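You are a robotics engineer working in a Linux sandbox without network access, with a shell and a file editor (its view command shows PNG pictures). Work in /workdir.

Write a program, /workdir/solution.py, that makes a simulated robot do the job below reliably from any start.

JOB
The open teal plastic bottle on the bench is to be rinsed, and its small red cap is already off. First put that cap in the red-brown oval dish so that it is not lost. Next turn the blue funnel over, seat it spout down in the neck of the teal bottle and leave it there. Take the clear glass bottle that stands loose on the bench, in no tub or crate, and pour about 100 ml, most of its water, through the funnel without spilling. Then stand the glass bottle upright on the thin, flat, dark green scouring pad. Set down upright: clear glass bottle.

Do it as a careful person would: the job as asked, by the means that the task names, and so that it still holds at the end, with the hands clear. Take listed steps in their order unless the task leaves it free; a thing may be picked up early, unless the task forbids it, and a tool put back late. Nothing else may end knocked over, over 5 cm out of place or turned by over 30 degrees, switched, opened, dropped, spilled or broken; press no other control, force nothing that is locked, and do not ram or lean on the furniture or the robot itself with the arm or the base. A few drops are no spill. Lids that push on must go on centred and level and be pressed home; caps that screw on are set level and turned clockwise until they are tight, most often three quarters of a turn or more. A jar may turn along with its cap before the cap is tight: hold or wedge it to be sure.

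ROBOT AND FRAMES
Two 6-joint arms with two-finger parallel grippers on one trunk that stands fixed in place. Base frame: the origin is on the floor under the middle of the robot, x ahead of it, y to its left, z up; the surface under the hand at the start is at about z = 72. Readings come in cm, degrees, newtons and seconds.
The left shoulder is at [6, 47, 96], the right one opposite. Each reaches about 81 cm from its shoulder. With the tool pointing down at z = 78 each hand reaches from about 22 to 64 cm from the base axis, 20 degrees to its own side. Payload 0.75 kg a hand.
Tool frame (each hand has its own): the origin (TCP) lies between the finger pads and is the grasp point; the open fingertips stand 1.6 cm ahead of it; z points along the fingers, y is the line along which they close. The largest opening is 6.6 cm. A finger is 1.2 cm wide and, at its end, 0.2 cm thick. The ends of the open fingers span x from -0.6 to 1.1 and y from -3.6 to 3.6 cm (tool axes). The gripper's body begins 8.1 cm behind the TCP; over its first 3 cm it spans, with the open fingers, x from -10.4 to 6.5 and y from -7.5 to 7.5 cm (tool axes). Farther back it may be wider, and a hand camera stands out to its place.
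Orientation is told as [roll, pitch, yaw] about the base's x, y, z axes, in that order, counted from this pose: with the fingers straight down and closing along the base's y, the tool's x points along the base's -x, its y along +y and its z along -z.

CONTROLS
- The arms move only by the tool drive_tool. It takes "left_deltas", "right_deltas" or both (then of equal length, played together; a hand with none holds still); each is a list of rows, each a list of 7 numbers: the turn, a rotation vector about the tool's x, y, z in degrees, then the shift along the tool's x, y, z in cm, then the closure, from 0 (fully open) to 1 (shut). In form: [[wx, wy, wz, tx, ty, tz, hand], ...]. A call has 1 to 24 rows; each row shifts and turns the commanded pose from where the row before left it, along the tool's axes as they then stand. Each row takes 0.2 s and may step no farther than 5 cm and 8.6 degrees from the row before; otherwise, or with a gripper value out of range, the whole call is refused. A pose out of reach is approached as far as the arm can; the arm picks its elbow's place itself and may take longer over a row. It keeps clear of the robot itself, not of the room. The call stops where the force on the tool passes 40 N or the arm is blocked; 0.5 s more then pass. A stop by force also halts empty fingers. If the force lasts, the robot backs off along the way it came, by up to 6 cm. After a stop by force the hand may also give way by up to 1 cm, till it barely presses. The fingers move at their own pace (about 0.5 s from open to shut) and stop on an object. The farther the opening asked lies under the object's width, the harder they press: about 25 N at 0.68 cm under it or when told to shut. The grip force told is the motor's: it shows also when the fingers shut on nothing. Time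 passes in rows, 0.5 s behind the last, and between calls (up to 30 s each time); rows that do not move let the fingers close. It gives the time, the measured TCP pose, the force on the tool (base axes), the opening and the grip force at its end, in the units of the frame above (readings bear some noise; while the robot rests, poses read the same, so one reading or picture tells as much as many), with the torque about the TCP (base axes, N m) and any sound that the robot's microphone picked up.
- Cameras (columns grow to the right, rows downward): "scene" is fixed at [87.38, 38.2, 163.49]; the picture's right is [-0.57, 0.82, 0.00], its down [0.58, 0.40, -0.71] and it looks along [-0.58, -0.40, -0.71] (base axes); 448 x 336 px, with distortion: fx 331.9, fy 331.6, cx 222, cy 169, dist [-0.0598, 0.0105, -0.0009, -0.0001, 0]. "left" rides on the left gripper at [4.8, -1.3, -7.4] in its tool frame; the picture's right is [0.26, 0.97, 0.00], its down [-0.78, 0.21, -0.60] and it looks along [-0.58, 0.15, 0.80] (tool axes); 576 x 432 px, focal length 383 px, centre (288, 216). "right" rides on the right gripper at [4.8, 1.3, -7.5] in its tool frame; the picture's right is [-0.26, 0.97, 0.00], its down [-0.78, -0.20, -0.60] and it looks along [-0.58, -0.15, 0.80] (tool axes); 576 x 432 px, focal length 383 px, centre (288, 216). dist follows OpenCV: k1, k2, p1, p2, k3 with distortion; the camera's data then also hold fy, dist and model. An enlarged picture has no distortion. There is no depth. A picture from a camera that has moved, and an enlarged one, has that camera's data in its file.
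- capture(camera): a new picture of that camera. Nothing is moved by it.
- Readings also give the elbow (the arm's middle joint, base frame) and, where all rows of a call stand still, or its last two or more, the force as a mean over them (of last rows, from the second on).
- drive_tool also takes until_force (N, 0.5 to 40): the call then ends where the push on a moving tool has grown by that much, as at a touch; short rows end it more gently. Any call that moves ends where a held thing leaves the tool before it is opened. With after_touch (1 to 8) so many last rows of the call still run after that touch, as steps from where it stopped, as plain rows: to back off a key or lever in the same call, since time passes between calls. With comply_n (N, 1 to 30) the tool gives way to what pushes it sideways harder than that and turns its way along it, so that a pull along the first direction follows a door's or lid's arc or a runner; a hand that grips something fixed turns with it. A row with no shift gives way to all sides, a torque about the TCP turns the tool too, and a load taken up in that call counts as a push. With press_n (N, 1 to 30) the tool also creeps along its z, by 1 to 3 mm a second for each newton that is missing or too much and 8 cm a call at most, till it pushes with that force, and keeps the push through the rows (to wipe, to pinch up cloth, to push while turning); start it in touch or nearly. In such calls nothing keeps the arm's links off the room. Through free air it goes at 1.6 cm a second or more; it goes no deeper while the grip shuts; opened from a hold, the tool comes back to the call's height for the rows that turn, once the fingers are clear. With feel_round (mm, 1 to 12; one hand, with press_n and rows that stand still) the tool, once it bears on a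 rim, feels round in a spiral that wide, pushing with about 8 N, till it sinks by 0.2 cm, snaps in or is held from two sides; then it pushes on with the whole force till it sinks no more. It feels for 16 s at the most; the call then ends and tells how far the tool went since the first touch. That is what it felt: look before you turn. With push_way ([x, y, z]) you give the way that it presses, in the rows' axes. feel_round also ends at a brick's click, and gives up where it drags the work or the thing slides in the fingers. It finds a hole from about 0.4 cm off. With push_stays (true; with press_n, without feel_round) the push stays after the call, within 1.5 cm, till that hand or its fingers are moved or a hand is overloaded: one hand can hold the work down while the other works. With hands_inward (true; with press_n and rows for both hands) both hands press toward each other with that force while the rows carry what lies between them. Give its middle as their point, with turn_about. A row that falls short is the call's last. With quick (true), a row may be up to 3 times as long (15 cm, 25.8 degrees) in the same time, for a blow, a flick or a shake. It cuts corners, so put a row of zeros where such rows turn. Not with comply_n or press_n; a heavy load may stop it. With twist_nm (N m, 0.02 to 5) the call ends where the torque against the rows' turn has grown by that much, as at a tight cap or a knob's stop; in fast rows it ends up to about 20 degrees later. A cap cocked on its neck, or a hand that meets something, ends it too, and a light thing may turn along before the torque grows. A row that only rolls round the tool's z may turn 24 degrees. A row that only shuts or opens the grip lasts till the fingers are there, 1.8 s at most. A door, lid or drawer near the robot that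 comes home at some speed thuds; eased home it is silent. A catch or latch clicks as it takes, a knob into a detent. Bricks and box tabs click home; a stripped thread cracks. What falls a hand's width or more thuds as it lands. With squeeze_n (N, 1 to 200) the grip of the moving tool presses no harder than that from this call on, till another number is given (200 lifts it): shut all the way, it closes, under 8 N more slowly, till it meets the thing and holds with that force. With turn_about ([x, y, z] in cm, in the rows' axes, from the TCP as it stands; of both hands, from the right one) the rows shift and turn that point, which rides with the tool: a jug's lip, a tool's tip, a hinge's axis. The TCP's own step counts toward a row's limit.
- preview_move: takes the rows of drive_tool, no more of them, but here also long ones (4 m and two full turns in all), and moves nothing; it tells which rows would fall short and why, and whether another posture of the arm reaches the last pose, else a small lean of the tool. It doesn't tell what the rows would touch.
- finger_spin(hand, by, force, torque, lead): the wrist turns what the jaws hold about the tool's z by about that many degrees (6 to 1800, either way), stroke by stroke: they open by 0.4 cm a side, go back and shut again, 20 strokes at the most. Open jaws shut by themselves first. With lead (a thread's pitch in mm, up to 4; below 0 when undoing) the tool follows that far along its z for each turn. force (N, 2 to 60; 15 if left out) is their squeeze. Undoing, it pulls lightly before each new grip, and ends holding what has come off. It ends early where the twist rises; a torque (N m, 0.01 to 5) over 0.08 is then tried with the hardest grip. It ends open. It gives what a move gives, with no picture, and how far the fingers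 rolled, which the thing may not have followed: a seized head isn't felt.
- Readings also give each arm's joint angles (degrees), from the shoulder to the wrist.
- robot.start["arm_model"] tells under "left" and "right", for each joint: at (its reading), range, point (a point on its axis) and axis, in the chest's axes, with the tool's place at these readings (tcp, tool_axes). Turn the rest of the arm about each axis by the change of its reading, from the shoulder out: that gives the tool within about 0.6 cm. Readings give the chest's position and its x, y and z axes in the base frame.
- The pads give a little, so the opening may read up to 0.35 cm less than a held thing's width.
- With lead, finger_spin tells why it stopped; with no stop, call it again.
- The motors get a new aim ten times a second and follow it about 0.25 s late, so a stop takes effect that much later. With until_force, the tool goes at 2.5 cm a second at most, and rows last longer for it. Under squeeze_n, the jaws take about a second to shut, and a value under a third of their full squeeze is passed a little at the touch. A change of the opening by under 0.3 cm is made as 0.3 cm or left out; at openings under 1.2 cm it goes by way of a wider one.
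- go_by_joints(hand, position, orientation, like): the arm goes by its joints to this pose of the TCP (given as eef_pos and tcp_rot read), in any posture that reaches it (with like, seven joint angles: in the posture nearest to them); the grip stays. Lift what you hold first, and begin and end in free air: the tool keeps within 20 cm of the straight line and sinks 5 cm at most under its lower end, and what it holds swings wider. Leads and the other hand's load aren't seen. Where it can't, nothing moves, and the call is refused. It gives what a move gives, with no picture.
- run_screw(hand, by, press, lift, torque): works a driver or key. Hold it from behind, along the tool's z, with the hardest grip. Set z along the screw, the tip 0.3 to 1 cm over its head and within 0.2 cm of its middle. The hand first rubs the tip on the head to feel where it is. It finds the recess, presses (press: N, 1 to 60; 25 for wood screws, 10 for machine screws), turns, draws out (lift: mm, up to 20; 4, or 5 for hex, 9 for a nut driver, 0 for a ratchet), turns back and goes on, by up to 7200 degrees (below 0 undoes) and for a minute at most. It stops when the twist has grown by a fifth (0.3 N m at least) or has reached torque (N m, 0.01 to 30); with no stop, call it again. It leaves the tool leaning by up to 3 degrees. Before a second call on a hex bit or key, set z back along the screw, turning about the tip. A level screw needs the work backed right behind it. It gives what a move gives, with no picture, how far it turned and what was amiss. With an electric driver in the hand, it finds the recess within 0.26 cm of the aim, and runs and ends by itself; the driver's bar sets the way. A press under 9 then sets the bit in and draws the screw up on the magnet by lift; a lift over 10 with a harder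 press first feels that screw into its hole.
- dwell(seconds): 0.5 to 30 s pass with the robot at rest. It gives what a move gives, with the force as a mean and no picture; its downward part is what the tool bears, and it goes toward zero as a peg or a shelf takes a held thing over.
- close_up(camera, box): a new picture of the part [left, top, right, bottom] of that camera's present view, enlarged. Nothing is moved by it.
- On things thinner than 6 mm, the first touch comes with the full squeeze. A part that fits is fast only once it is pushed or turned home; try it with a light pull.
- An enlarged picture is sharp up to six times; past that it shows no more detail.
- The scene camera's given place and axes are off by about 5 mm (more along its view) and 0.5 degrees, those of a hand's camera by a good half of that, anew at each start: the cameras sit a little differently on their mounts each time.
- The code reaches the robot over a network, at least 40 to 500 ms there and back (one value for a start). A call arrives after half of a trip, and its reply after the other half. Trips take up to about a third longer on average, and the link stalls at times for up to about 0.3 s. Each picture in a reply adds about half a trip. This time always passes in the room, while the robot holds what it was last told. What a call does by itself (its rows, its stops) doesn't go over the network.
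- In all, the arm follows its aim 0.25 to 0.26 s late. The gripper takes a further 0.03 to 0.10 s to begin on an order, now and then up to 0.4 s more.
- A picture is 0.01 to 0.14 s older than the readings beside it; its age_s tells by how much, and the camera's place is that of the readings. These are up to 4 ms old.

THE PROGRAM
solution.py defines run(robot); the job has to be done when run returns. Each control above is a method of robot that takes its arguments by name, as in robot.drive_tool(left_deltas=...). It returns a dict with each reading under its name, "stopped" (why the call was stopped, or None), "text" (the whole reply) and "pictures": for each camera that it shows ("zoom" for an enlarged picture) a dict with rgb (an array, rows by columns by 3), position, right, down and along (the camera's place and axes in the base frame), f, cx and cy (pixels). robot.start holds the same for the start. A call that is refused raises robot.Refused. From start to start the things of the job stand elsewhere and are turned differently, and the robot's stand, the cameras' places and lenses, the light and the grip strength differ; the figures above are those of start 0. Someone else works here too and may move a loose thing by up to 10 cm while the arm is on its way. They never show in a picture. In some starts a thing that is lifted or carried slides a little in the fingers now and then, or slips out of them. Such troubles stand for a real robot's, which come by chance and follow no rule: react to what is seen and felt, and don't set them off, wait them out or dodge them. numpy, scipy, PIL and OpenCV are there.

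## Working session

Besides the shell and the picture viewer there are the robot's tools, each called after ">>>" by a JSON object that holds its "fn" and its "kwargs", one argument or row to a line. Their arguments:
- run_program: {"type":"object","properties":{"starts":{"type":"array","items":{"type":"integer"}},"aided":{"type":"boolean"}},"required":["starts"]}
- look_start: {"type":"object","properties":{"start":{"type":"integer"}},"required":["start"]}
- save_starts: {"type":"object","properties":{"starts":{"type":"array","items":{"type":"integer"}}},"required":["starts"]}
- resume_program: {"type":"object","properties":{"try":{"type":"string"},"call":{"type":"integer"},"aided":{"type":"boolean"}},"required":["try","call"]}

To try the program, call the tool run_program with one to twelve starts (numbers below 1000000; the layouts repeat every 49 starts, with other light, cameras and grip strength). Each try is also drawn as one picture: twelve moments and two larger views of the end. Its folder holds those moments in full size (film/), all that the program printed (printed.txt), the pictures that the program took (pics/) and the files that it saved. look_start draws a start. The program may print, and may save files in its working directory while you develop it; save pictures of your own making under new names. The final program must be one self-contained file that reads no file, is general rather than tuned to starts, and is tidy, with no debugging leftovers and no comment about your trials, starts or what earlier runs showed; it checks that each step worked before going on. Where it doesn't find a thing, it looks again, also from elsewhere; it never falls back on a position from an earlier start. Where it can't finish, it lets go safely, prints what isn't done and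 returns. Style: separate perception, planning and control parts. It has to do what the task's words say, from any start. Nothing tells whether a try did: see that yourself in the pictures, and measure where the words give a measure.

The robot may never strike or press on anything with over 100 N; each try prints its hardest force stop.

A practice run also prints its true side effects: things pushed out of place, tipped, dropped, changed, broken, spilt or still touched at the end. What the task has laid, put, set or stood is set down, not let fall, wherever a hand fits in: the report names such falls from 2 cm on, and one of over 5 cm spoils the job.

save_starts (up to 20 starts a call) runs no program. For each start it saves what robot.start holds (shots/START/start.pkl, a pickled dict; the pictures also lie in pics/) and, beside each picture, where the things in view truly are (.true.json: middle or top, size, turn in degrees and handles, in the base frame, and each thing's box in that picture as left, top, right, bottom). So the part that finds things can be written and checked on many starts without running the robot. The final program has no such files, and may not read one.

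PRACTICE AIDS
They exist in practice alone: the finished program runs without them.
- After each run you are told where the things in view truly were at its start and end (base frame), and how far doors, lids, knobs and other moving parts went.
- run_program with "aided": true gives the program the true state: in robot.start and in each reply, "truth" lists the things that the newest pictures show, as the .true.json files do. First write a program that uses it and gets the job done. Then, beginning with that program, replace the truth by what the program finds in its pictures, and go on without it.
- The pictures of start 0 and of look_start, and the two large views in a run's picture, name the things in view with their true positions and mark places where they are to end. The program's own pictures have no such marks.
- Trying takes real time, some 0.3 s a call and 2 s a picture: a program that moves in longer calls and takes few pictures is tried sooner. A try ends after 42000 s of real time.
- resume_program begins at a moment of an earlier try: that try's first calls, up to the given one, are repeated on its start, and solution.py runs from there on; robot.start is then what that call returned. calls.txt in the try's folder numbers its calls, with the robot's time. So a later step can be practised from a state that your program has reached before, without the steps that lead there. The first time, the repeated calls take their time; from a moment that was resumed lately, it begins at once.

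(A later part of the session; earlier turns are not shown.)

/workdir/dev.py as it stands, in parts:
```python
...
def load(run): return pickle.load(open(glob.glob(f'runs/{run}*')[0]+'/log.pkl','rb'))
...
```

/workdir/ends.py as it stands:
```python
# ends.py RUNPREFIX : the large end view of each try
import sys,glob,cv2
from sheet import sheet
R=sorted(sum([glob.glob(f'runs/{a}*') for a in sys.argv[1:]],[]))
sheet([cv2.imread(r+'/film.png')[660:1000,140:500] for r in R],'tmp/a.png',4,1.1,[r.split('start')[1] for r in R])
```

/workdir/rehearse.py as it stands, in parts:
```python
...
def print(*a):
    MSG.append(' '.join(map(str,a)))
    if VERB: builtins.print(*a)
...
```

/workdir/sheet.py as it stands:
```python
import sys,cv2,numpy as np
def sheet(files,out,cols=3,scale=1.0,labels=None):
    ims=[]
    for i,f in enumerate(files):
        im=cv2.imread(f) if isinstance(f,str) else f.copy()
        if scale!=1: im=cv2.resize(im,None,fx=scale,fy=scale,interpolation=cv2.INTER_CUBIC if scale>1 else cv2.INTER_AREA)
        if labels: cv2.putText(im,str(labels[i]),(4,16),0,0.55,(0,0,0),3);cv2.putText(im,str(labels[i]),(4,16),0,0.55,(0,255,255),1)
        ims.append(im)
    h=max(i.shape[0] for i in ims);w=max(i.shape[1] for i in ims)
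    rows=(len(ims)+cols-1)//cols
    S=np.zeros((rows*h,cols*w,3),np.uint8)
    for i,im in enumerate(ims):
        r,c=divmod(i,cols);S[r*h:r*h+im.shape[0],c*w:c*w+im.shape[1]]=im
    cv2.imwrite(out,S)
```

>>> {"fn": "run_program", "kwargs": {
  "starts": [368,369,370,371,470,373,374,375,376,377,378,379]
}}

```text
start 368: the program ran to its end; ended at 420 s after 242 calls; force stops 0; side effects: none; picture: runs/063_start368/film.png
truly, at the start (base frame, cm): 
truly, at the end (base frame, cm): 
About 96 ml are poured.
The job is done.

start 369: the program ran to its end; ended at 459 s after 265 calls; force stops 0; side effects: none; picture: runs/063_start369/film.png
truly, at the start (base frame, cm): 
truly, at the end (base frame, cm): 
truly, parts that move: marble slides from 0 (shut) to 53 (open) mm: -0 at the start, -0 to -0 on the way, -0 at the end
About 97 ml are poured.
The job is done.

start 370: the program ran to its end; ended at 616 s after 396 calls; force stops 0; side effects: none; picture: runs/063_start370/film.png
truly, at the start (base frame, cm): 
truly, at the end (base frame, cm): 
The left arm stopped: a pose was out of reach.
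Trying again: the funnel's spout has not gone into the neck.
Trying again: the funnel's spout has not gone into the neck.
About 105 ml are poured.
The job is done.

start 371: the program ran to its end; ended at 439 s after 273 calls; force stops 0; side effects: none; picture: runs/063_start371/film.png
truly, at the start (base frame, cm): 
truly, at the end (base frame, cm): 
truly, parts that move: marble slides from 0 (shut) to 53 (open) mm: -0 at the start, -0 to -0 on the way, -0 at the end
About 98 ml are poured.
The job is done.

start 470: the program ran to its end; ended at 387 s after 248 calls; force stops 0; side effects: none; picture: runs/063_start470/film.png
truly, at the start (base frame, cm): lid middle [32.0, 15.0, 73.4], turned -90.0 degrees; soap dish middle [24.3, 38.8, 73.5], turned -81.0 degrees; funnel middle [57.6, 22.7, 78.2], turned 26.0 degrees; thick bleach bottle middle [50.0, -5.8, 85.1], turned -113.0 degrees; dirty bottle middle [44.2, -26.5, 83.4], turned 173.0 degrees; scouring pad middle [61.1, -3.6, 72.3], its own corners [[57.5, 3.5, 72.3], [55.7, -8.8, 72.3], [64.4, -10.7, 72.5], [66.1, 1.7, 72.3]], 100% lying open; clean bottle middle [57.5, -51.6, 84.2], turned 9.0 degrees; clean bottle middle [59.6, -44.7, 84.2], turned 128.0 degrees
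truly, at the end (base frame, cm): 
About 96 ml are poured.
The job is done.

start 373: the program ran to its end; ended at 617 s after 381 calls; force stops 0; side effects: none; picture: runs/063_start373/film.png
truly, at the start (base frame, cm): 
truly, at the end (base frame, cm): 
Trying again: the funnel has slid in the fingers.
The right arm stopped: stopped in row 9 (right hand): the held thing left the tool; the commanded pose is now the measured one.
Trying again: the glass bottle has slid in the fingers.
About 98 ml are poured.
The job is done.

start 374: the program ran to its end; ended at 505 s after 269 calls; force stops 0; side effects: none; picture: runs/063_start374/film.png
truly, at the start (base frame, cm): lid middle [37.0, 5.0, 73.4], turned -90.0 degrees; soap dish middle [31.7, 28.4, 73.5], turned 108.0 degrees; funnel middle [51.3, 26.3, 78.2], turned 175.0 degrees; thick bleach bottle middle [54.3, -5.8, 85.1], turned 52.0 degrees; dirty bottle middle [29.6, -30.8, 83.4], turned 16.0 degrees; scouring pad middle [66.1, -13.6, 72.3], its own corners [[62.5, -6.5, 72.3], [60.7, -18.8, 72.3], [69.4, -20.7, 72.5], [71.1, -8.3, 72.3]], 100% lying open
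truly, at the end (base frame, cm): 
truly, parts that move: marble slides from 0 (shut) to 53 (open) mm: -0 at the start, -0 to -0 on the way, -0 at the end
About 101 ml are poured.
The job is done.

start 375: the program ran to its end; ended at 380 s after 240 calls; force stops 0; side effects: none; picture: runs/063_start375/film.png
truly, at the start (base frame, cm): lid middle [27.0, 10.0, 73.4], turned -90.0 degrees; soap dish middle [23.1, 22.8, 73.5], turned 131.0 degrees; funnel middle [46.6, 19.8, 78.2], turned -156.0 degrees; thick bleach bottle middle [41.5, -10.8, 85.1], turned -120.0 degrees; dirty bottle middle [30.9, -13.1, 83.4], turned 146.0 degrees; scouring pad middle [56.1, -8.6, 72.3], its own corners [[52.5, -1.5, 72.3], [50.7, -13.8, 72.3], [59.4, -15.7, 72.5], [61.1, -3.3, 72.3]], 100% lying open; clean bottle middle [52.5, -56.6, 84.2], turned 9.0 degrees; clean bottle middle [54.6, -49.7, 84.2], turned 128.0 degrees
truly, at the end (base frame, cm): 
About 101 ml are poured.
The job is done.

start 376: the program ran to its end; ended at 385 s after 238 calls; force stops 0; side effects: none; picture: runs/063_start376/film.png
truly, at the start (base frame, cm): lid middle [32.0, 10.0, 73.4], turned -90.0 degrees; soap dish middle [27.3, 27.6, 73.5], turned -6.0 degrees; funnel middle [51.5, 20.1, 78.2], turned -179.0 degrees; thick bleach bottle middle [40.6, -9.9, 85.1], turned -141.0 degrees; dirty bottle middle [44.1, -32.3, 83.4], turned -84.0 degrees; scouring pad middle [61.1, -8.6, 72.3], its own corners [[57.5, -1.5, 72.3], [55.7, -13.8, 72.3], [64.4, -15.7, 72.5], [66.1, -3.3, 72.3]], 100% lying open; clean bottle middle [57.5, -56.6, 84.2], turned 9.0 degrees; clean bottle middle [59.6, -49.7, 84.2], turned 128.0 degrees
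truly, at the end (base frame, cm): 
About 103 ml are poured.
The job is done.

start 377: the program ran to its end; ended at 499 s after 298 calls; force stops 0; side effects: none; picture: runs/063_start377/film.png
truly, at the start (base frame, cm): 
truly, at the end (base frame, cm): 
Trying again: the funnel's spout has not gone into the neck.
About 96 ml are poured.
The job is done.

start 378: the program ran to its end; ended at 509 s after 304 calls; force stops 0; side effects: none; picture: runs/063_start378/film.png
truly, at the start (base frame, cm): 
truly, at the end (base frame, cm): 
truly, parts that move: marble slides from 0 (shut) to 53 (open) mm: -0 at the start, -0 to -0 on the way, -0 at the end
Trying again: the glass bottle has slid in the fingers.
About 101 ml are poured.
The job is done.

start 379: the program ran to its end; ended at 408 s after 238 calls; force stops 0; side effects: none; picture: runs/063_start379/film.png
truly, at the start (base frame, cm): lid middle [37.0, 5.0, 73.4], turned -90.0 degrees; soap dish middle [33.2, 28.0, 73.5], turned -152.0 degrees; funnel middle [56.7, 19.7, 78.2], turned 17.0 degrees; thick bleach bottle middle [48.4, -10.2, 85.1], turned 123.0 degrees; dirty bottle middle [51.3, -33.8, 83.4], turned 180.0 degrees; scouring pad middle [66.1, -13.6, 72.3], its own corners [[62.5, -6.5, 72.3], [60.7, -18.8, 72.3], [69.4, -20.7, 72.5], [71.1, -8.3, 72.3]], 100% lying open
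truly, at the end (base frame, cm): 
About 97 ml are poured.
The job is done.
```

```bash
cd /workdir && python ends.py 063 && md5sum solution.py runs/063_start368/solution.py
```

```text
8c35c47e885b82b51025c1148de0656e  solution.py
8c35c47e885b82b51025c1148de0656e  runs/063_start368/solution.py
```

View /workdir/tmp/a.png

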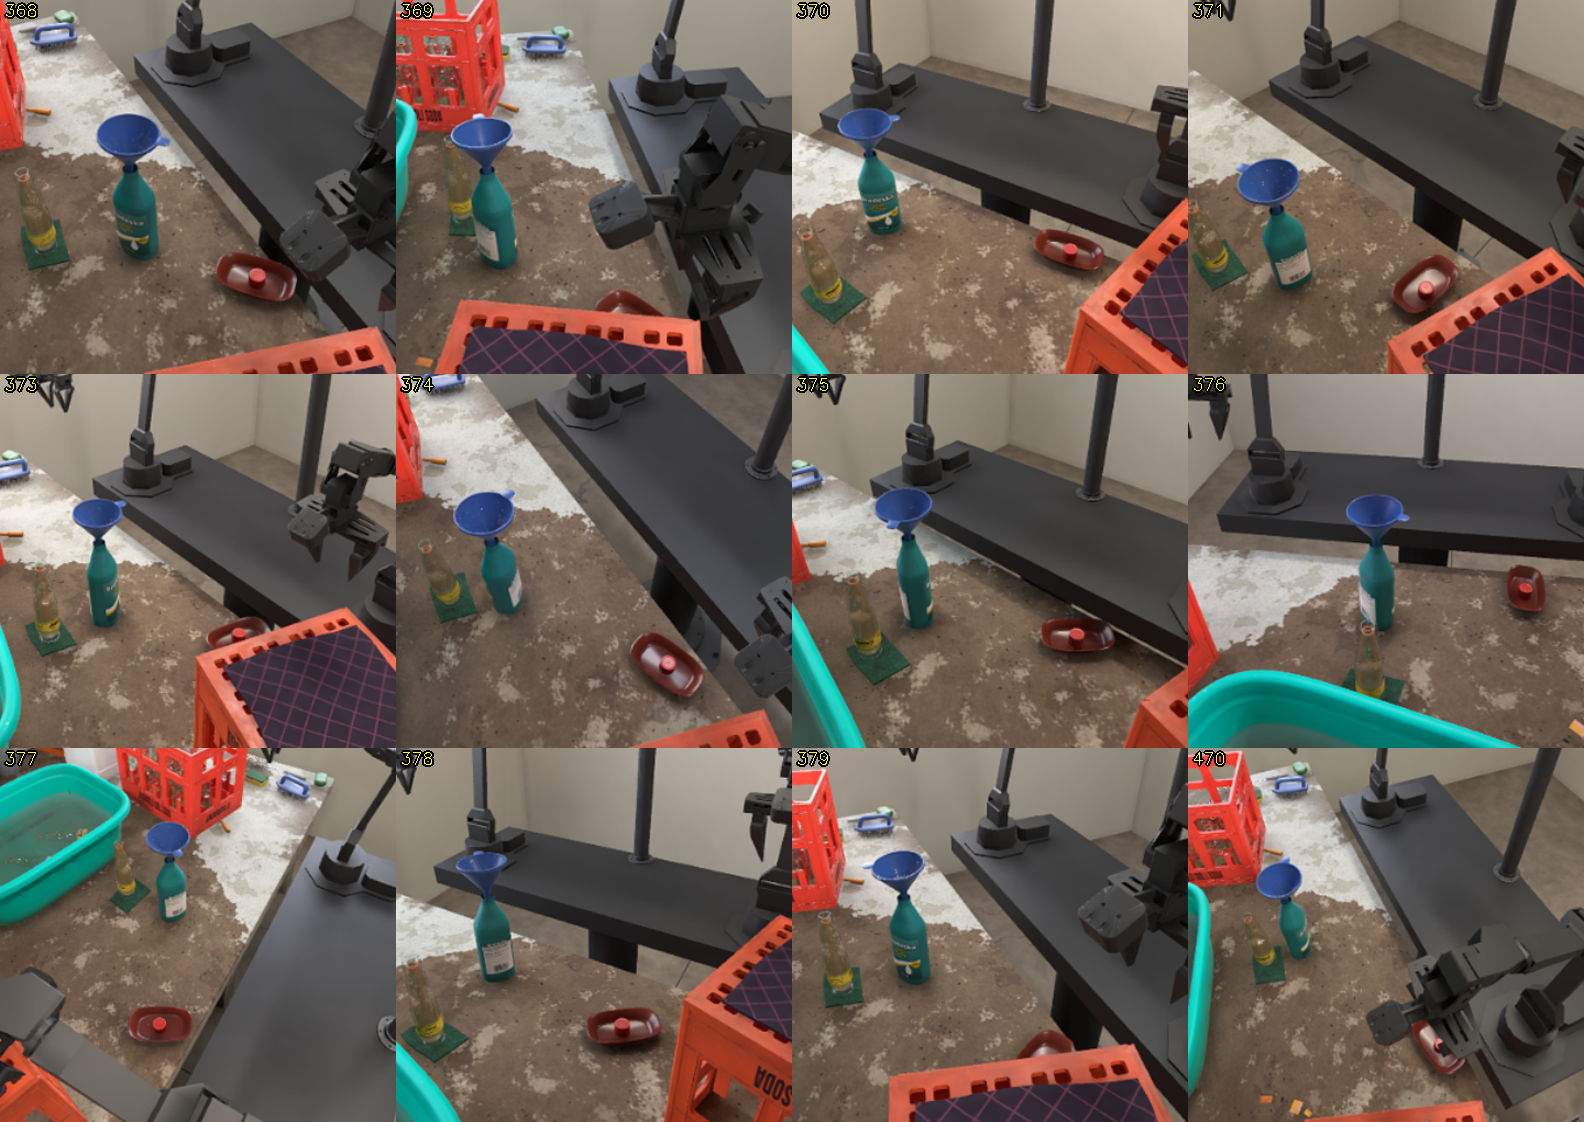

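View /workdir/runs/063_start373/film.png

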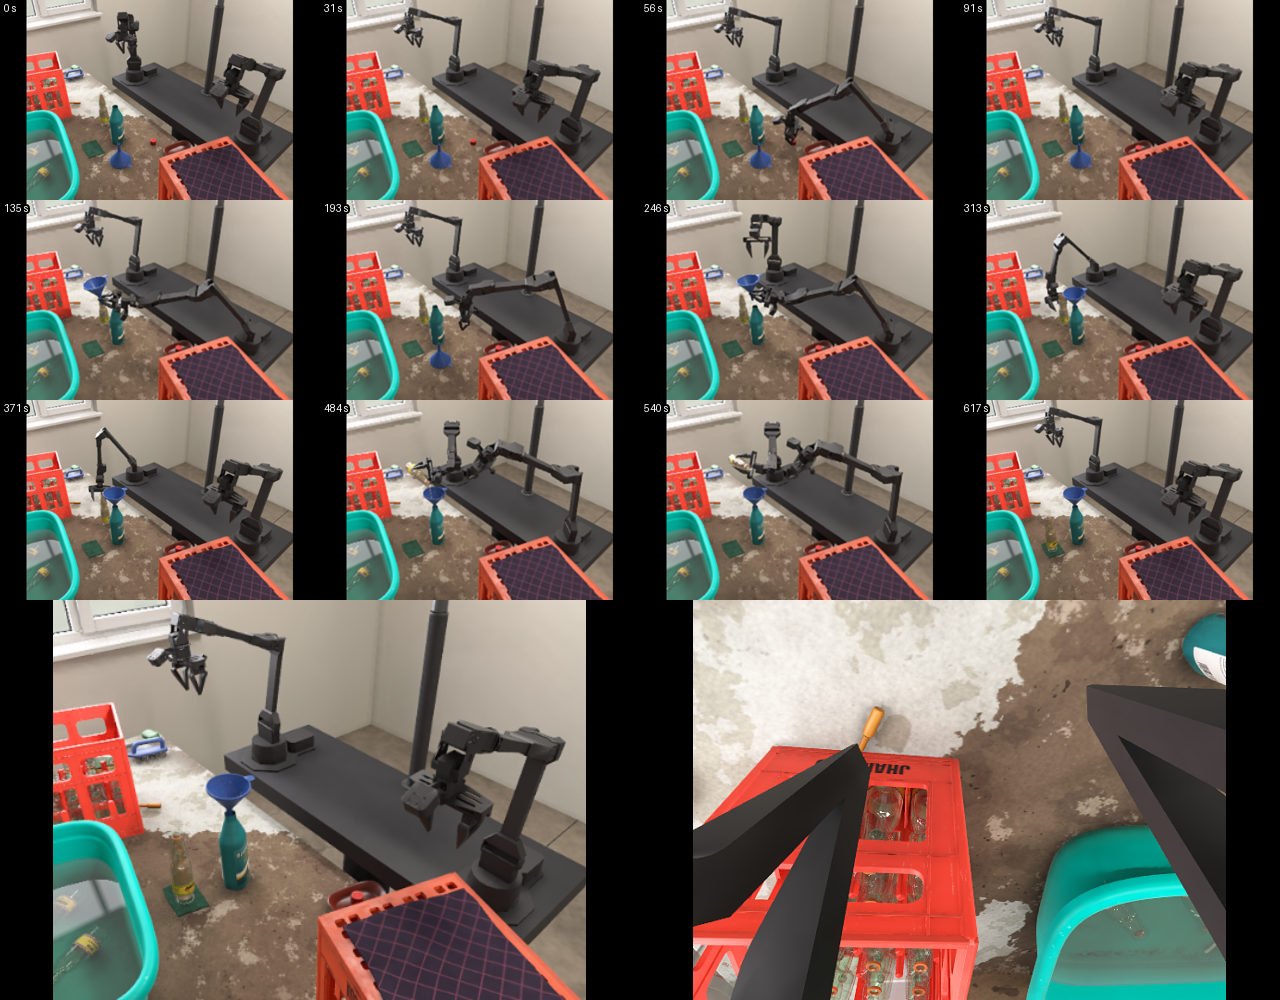

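```bash
cd /workdir && cat > chk.py <<'EOF'
import glob,cv2,json,numpy as np,os
from sheet import sheet
def pics(r,cam): return sorted(glob.glob(f'runs/063_start{r}/pics/*_{cam}.png'))
def meta(p): return json.load(open(p[:-4]+'.json'))
ims=[];labs=[]
for r in (369,379,470):
    first_scene=[int(os.path.basename(p)[:3]) for p in pics(r,'scene')]
    cut=first_scene[2]
    p=[p for p in pics(r,'left') if int(os.path.basename(p)[:3])<cut][-1]
    ims.append(cv2.imread(p)); labs.append(f'{r} {os.path.basename(p)}')
R=pics(373,'right'); print([(os.path.basename(p)[:3],round(meta(p)['position'][2]),) for p in R])
sheet(ims,'tmp/b.png',3,0.8,labs)
ims=[];labs=[]
for r in (368,369,370,371,470,373,374,375,376,377,378,379):
    t=[p for p in pics(r,'right') if abs(meta(p)['right'][2])>0.55 and meta(p)['position'][2]>100]
    print(r,[(os.path.basename(p)[:3],round(float(np.degrees(np.arcsin(abs(meta(p)['right'][2])))))) for p in t])
EOF
python chk.py
```

```text
[('000', 126), ('005', 121), ('010', 121), ('170', 122), ('175', 122), ('183', 122), ('184', 122), ('189', 122), ('198', 122), ('203', 102), ('207', 78), ('211', 100), ('214', 78), ('218', 77), ('222', 77), ('225', 78), ('239', 89), ('240', 89), ('255', 102), ('259', 78), ('263', 101), ('266', 78), ('270', 79), ('273', 78), ('276', 78), ('289', 85), ('293', 113), ('299', 114), ('307', 110), ('310', 109), ('313', 108), ('316', 107), ('319', 106), ('322', 106), ('326', 106), ('335', 112), ('338', 112), ('349', 112), ('352', 112), ('363', 112), ('366', 112), ('376', 112), ('380', 112), ('383', 110), ('392', 115), ('395', 87), ('404', 83)]
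368 [('181', 40), ('184', 48), ('187', 54), ('190', 59), ('194', 64), ('205', 51), ('208', 54), ('211', 61), ('221', 51), ('224', 53), ('235', 51), ('238', 53)]
369 [('200', 40), ('203', 48), ('206', 54), ('209', 60), ('212', 63), ('226', 49), ('229', 52), ('232', 58), ('242', 49), ('245', 52), ('256', 49), ('259', 52)]
370 [('356', 40), ('359', 48), ('362', 54), ('365', 59), ('368', 63), ('378', 49), ('381', 51), ('392', 50), ('395', 51), ('399', 58)]
371 [('190', 40), ('193', 48), ('196', 54), ('200', 60), ('203', 64), ('215', 49), ('218', 51), ('229', 49), ('232', 52), ('243', 49), ('248', 51), ('258', 49), ('262', 51), ('265', 58)]
470 [('198', 40), ('201', 48), ('204', 54), ('207', 60), ('211', 64), ('221', 54), ('224', 56), ('227', 65), ('237', 55), ('240', 56)]
373 [('313', 40), ('316', 48), ('319', 53), ('322', 60), ('326', 64), ('335', 49), ('338', 51), ('349', 49), ('352', 52), ('363', 49), ('366', 51), ('376', 49), ('380', 51), ('383', 58)]
374 [('195', 40), ('198', 48), ('202', 54), ('205', 60), ('208', 64), ('219', 51), ('222', 53), ('234', 50), ('238', 53), ('249', 51), ('252', 53), ('263', 51), ('266', 53)]
375 [('177', 40), ('180', 48), ('183', 54), ('186', 60), ('189', 64), ('201', 49), ('204', 51), ('215', 49), ('218', 51), ('229', 49), ('232', 50), ('236', 59)]
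376 [('190', 40), ('194', 49), ('197', 54), ('200', 60), ('203', 64), ('213', 51), ('216', 52), ('227', 50), ('231', 52), ('234', 61)]
377 [('246', 40), ('250', 48), ('253', 54), ('256', 60), ('259', 64), ('269', 51), ('272', 52), ('283', 51), ('286', 53), ('297', 51), ('300', 52)]
378 [('234', 40), ('238', 47), ('241', 54), ('244', 59), ('247', 63), ('258', 49), ('261', 51), ('272', 49), ('275', 51), ('286', 49), ('289', 51), ('300', 49), ('303', 50)]
379 [('175', 40), ('178', 48), ('181', 54), ('184', 60), ('188', 64), ('199', 48), ('202', 51), ('213', 48), ('216', 50), ('228', 48), ('231', 51)]
```

View /workdir/tmp/b.png

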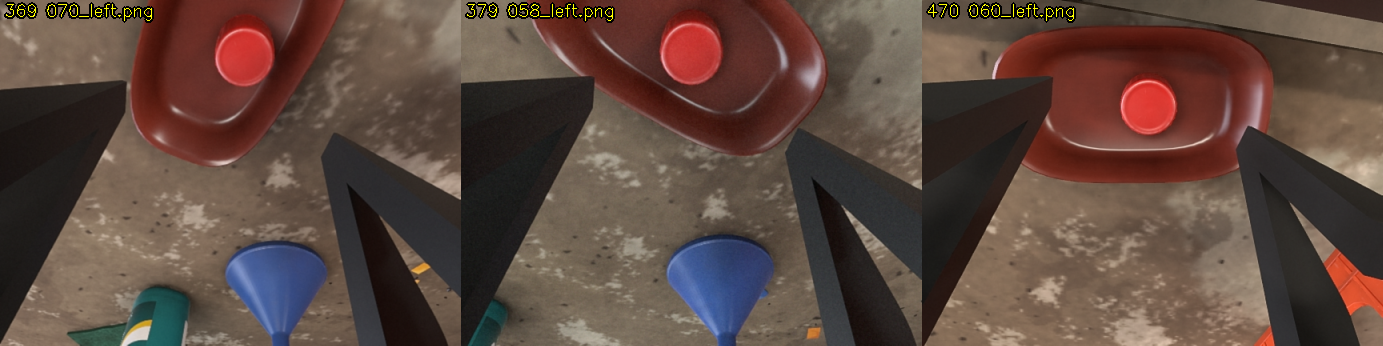

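```bash
cd /workdir && cat > chk2.py <<'EOF'
import cv2
from sheet import sheet
P={368:(194,238),369:(212,259),370:(368,395),371:(203,262),470:(211,240),373:(326,380),374:(208,266),375:(189,232),376:(203,231),377:(259,300),378:(247,303),379:(188,231)}
ims=[];labs=[]
for r,ab in P.items():
    for k,n in zip(('before','after'),ab):
        ims.append(cv2.imread(f'runs/063_start{r}/pics/{n:03d}_right.png')[0:330,90:500]); labs.append(f'{r} {k}')
sheet(ims,'tmp/a.png',6,0.75,labs)
ids=(225,239,240,255,259,289)
sheet([cv2.imread(f'runs/063_start373/pics/{n:03d}_right.png') for n in ids],'tmp/b.png',3,0.7,[str(n) for n in ids])
EOF
python chk2.py
```

```text
(no output)
```

View /workdir/tmp/a.png

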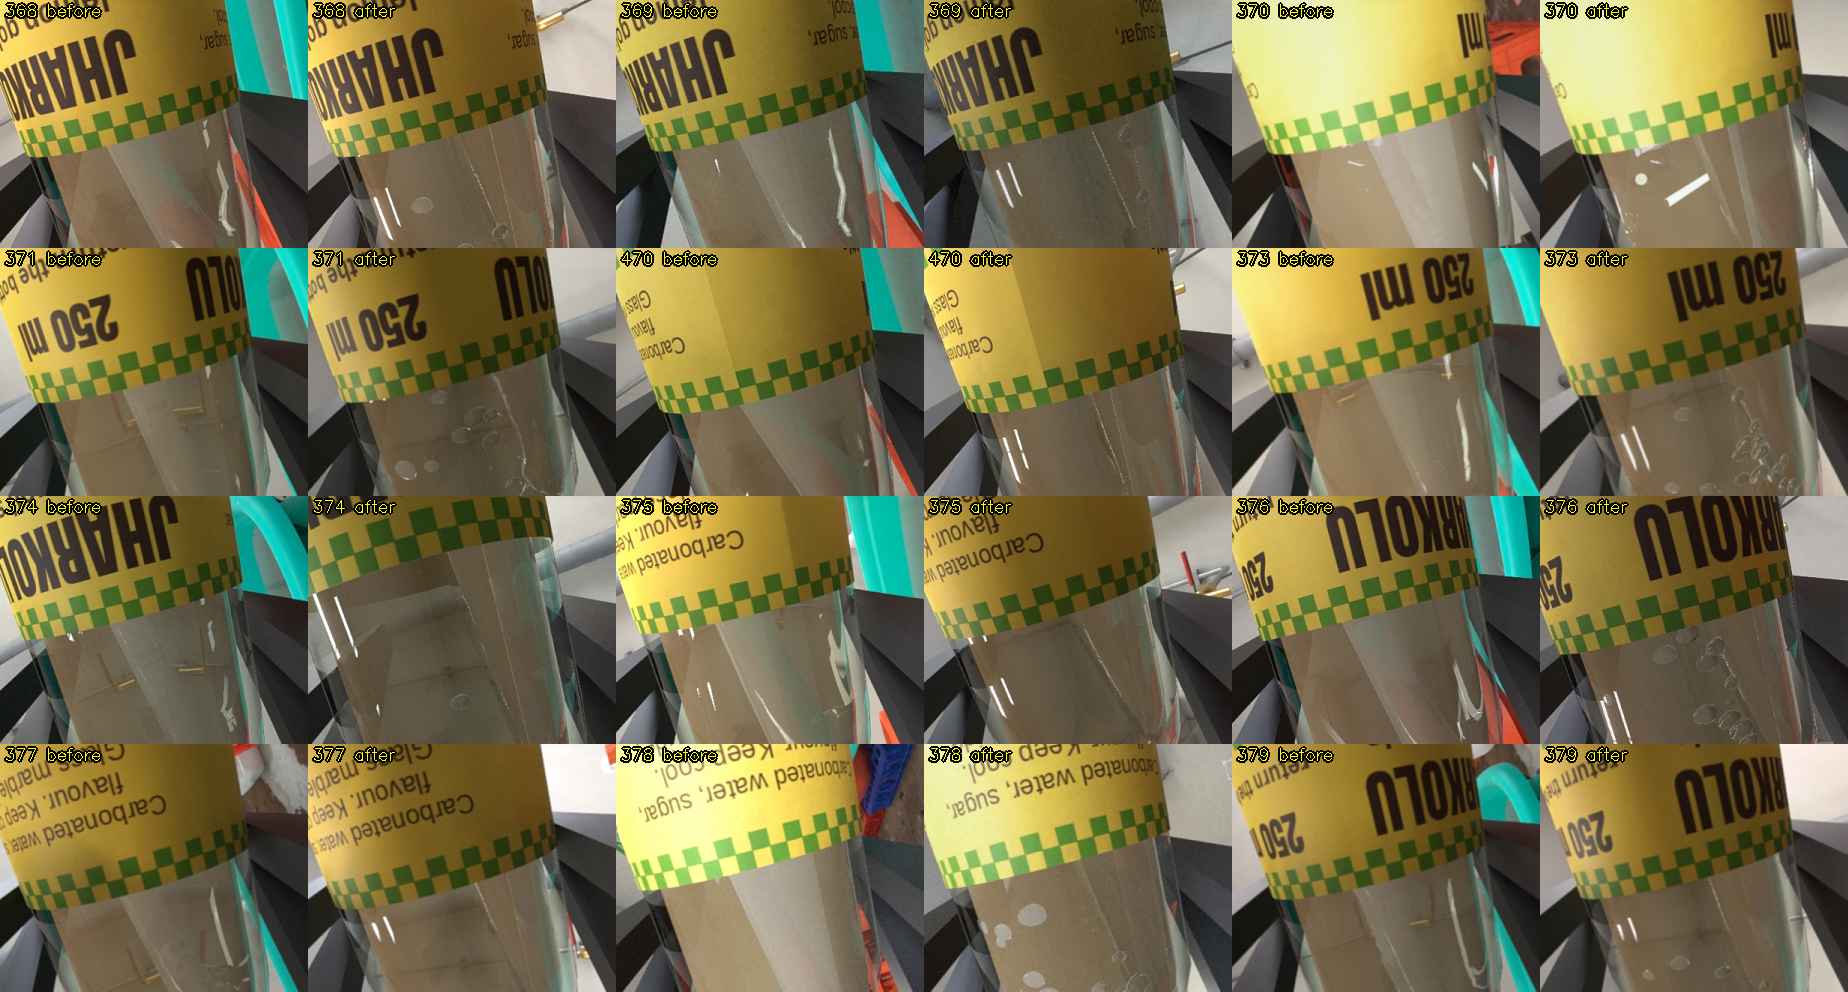

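View /workdir/tmp/b.png

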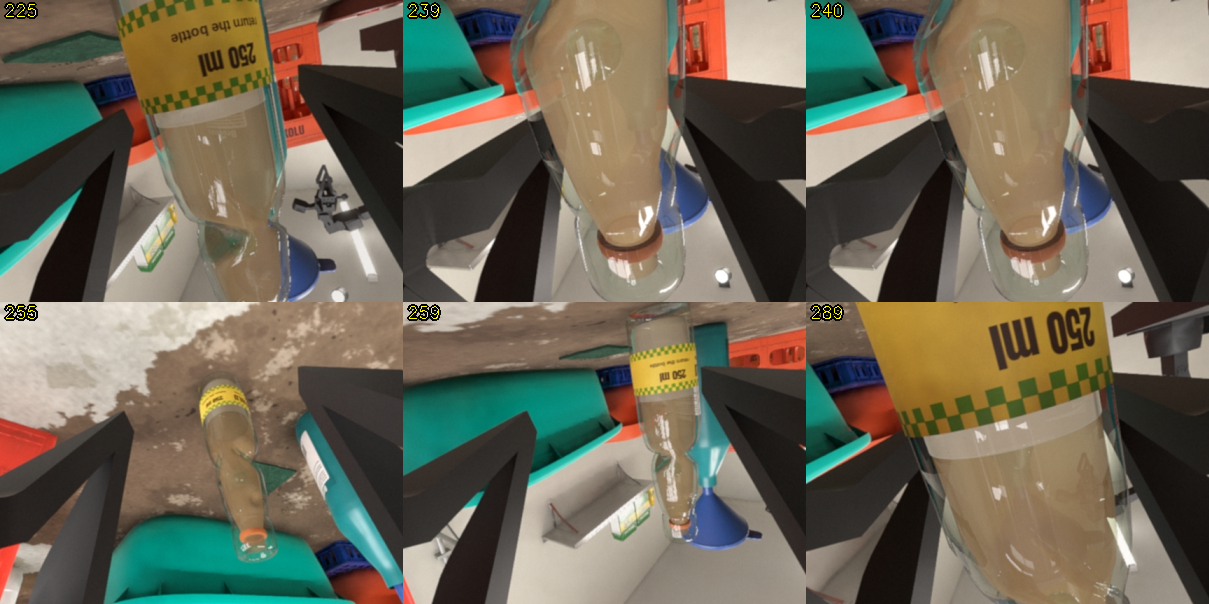

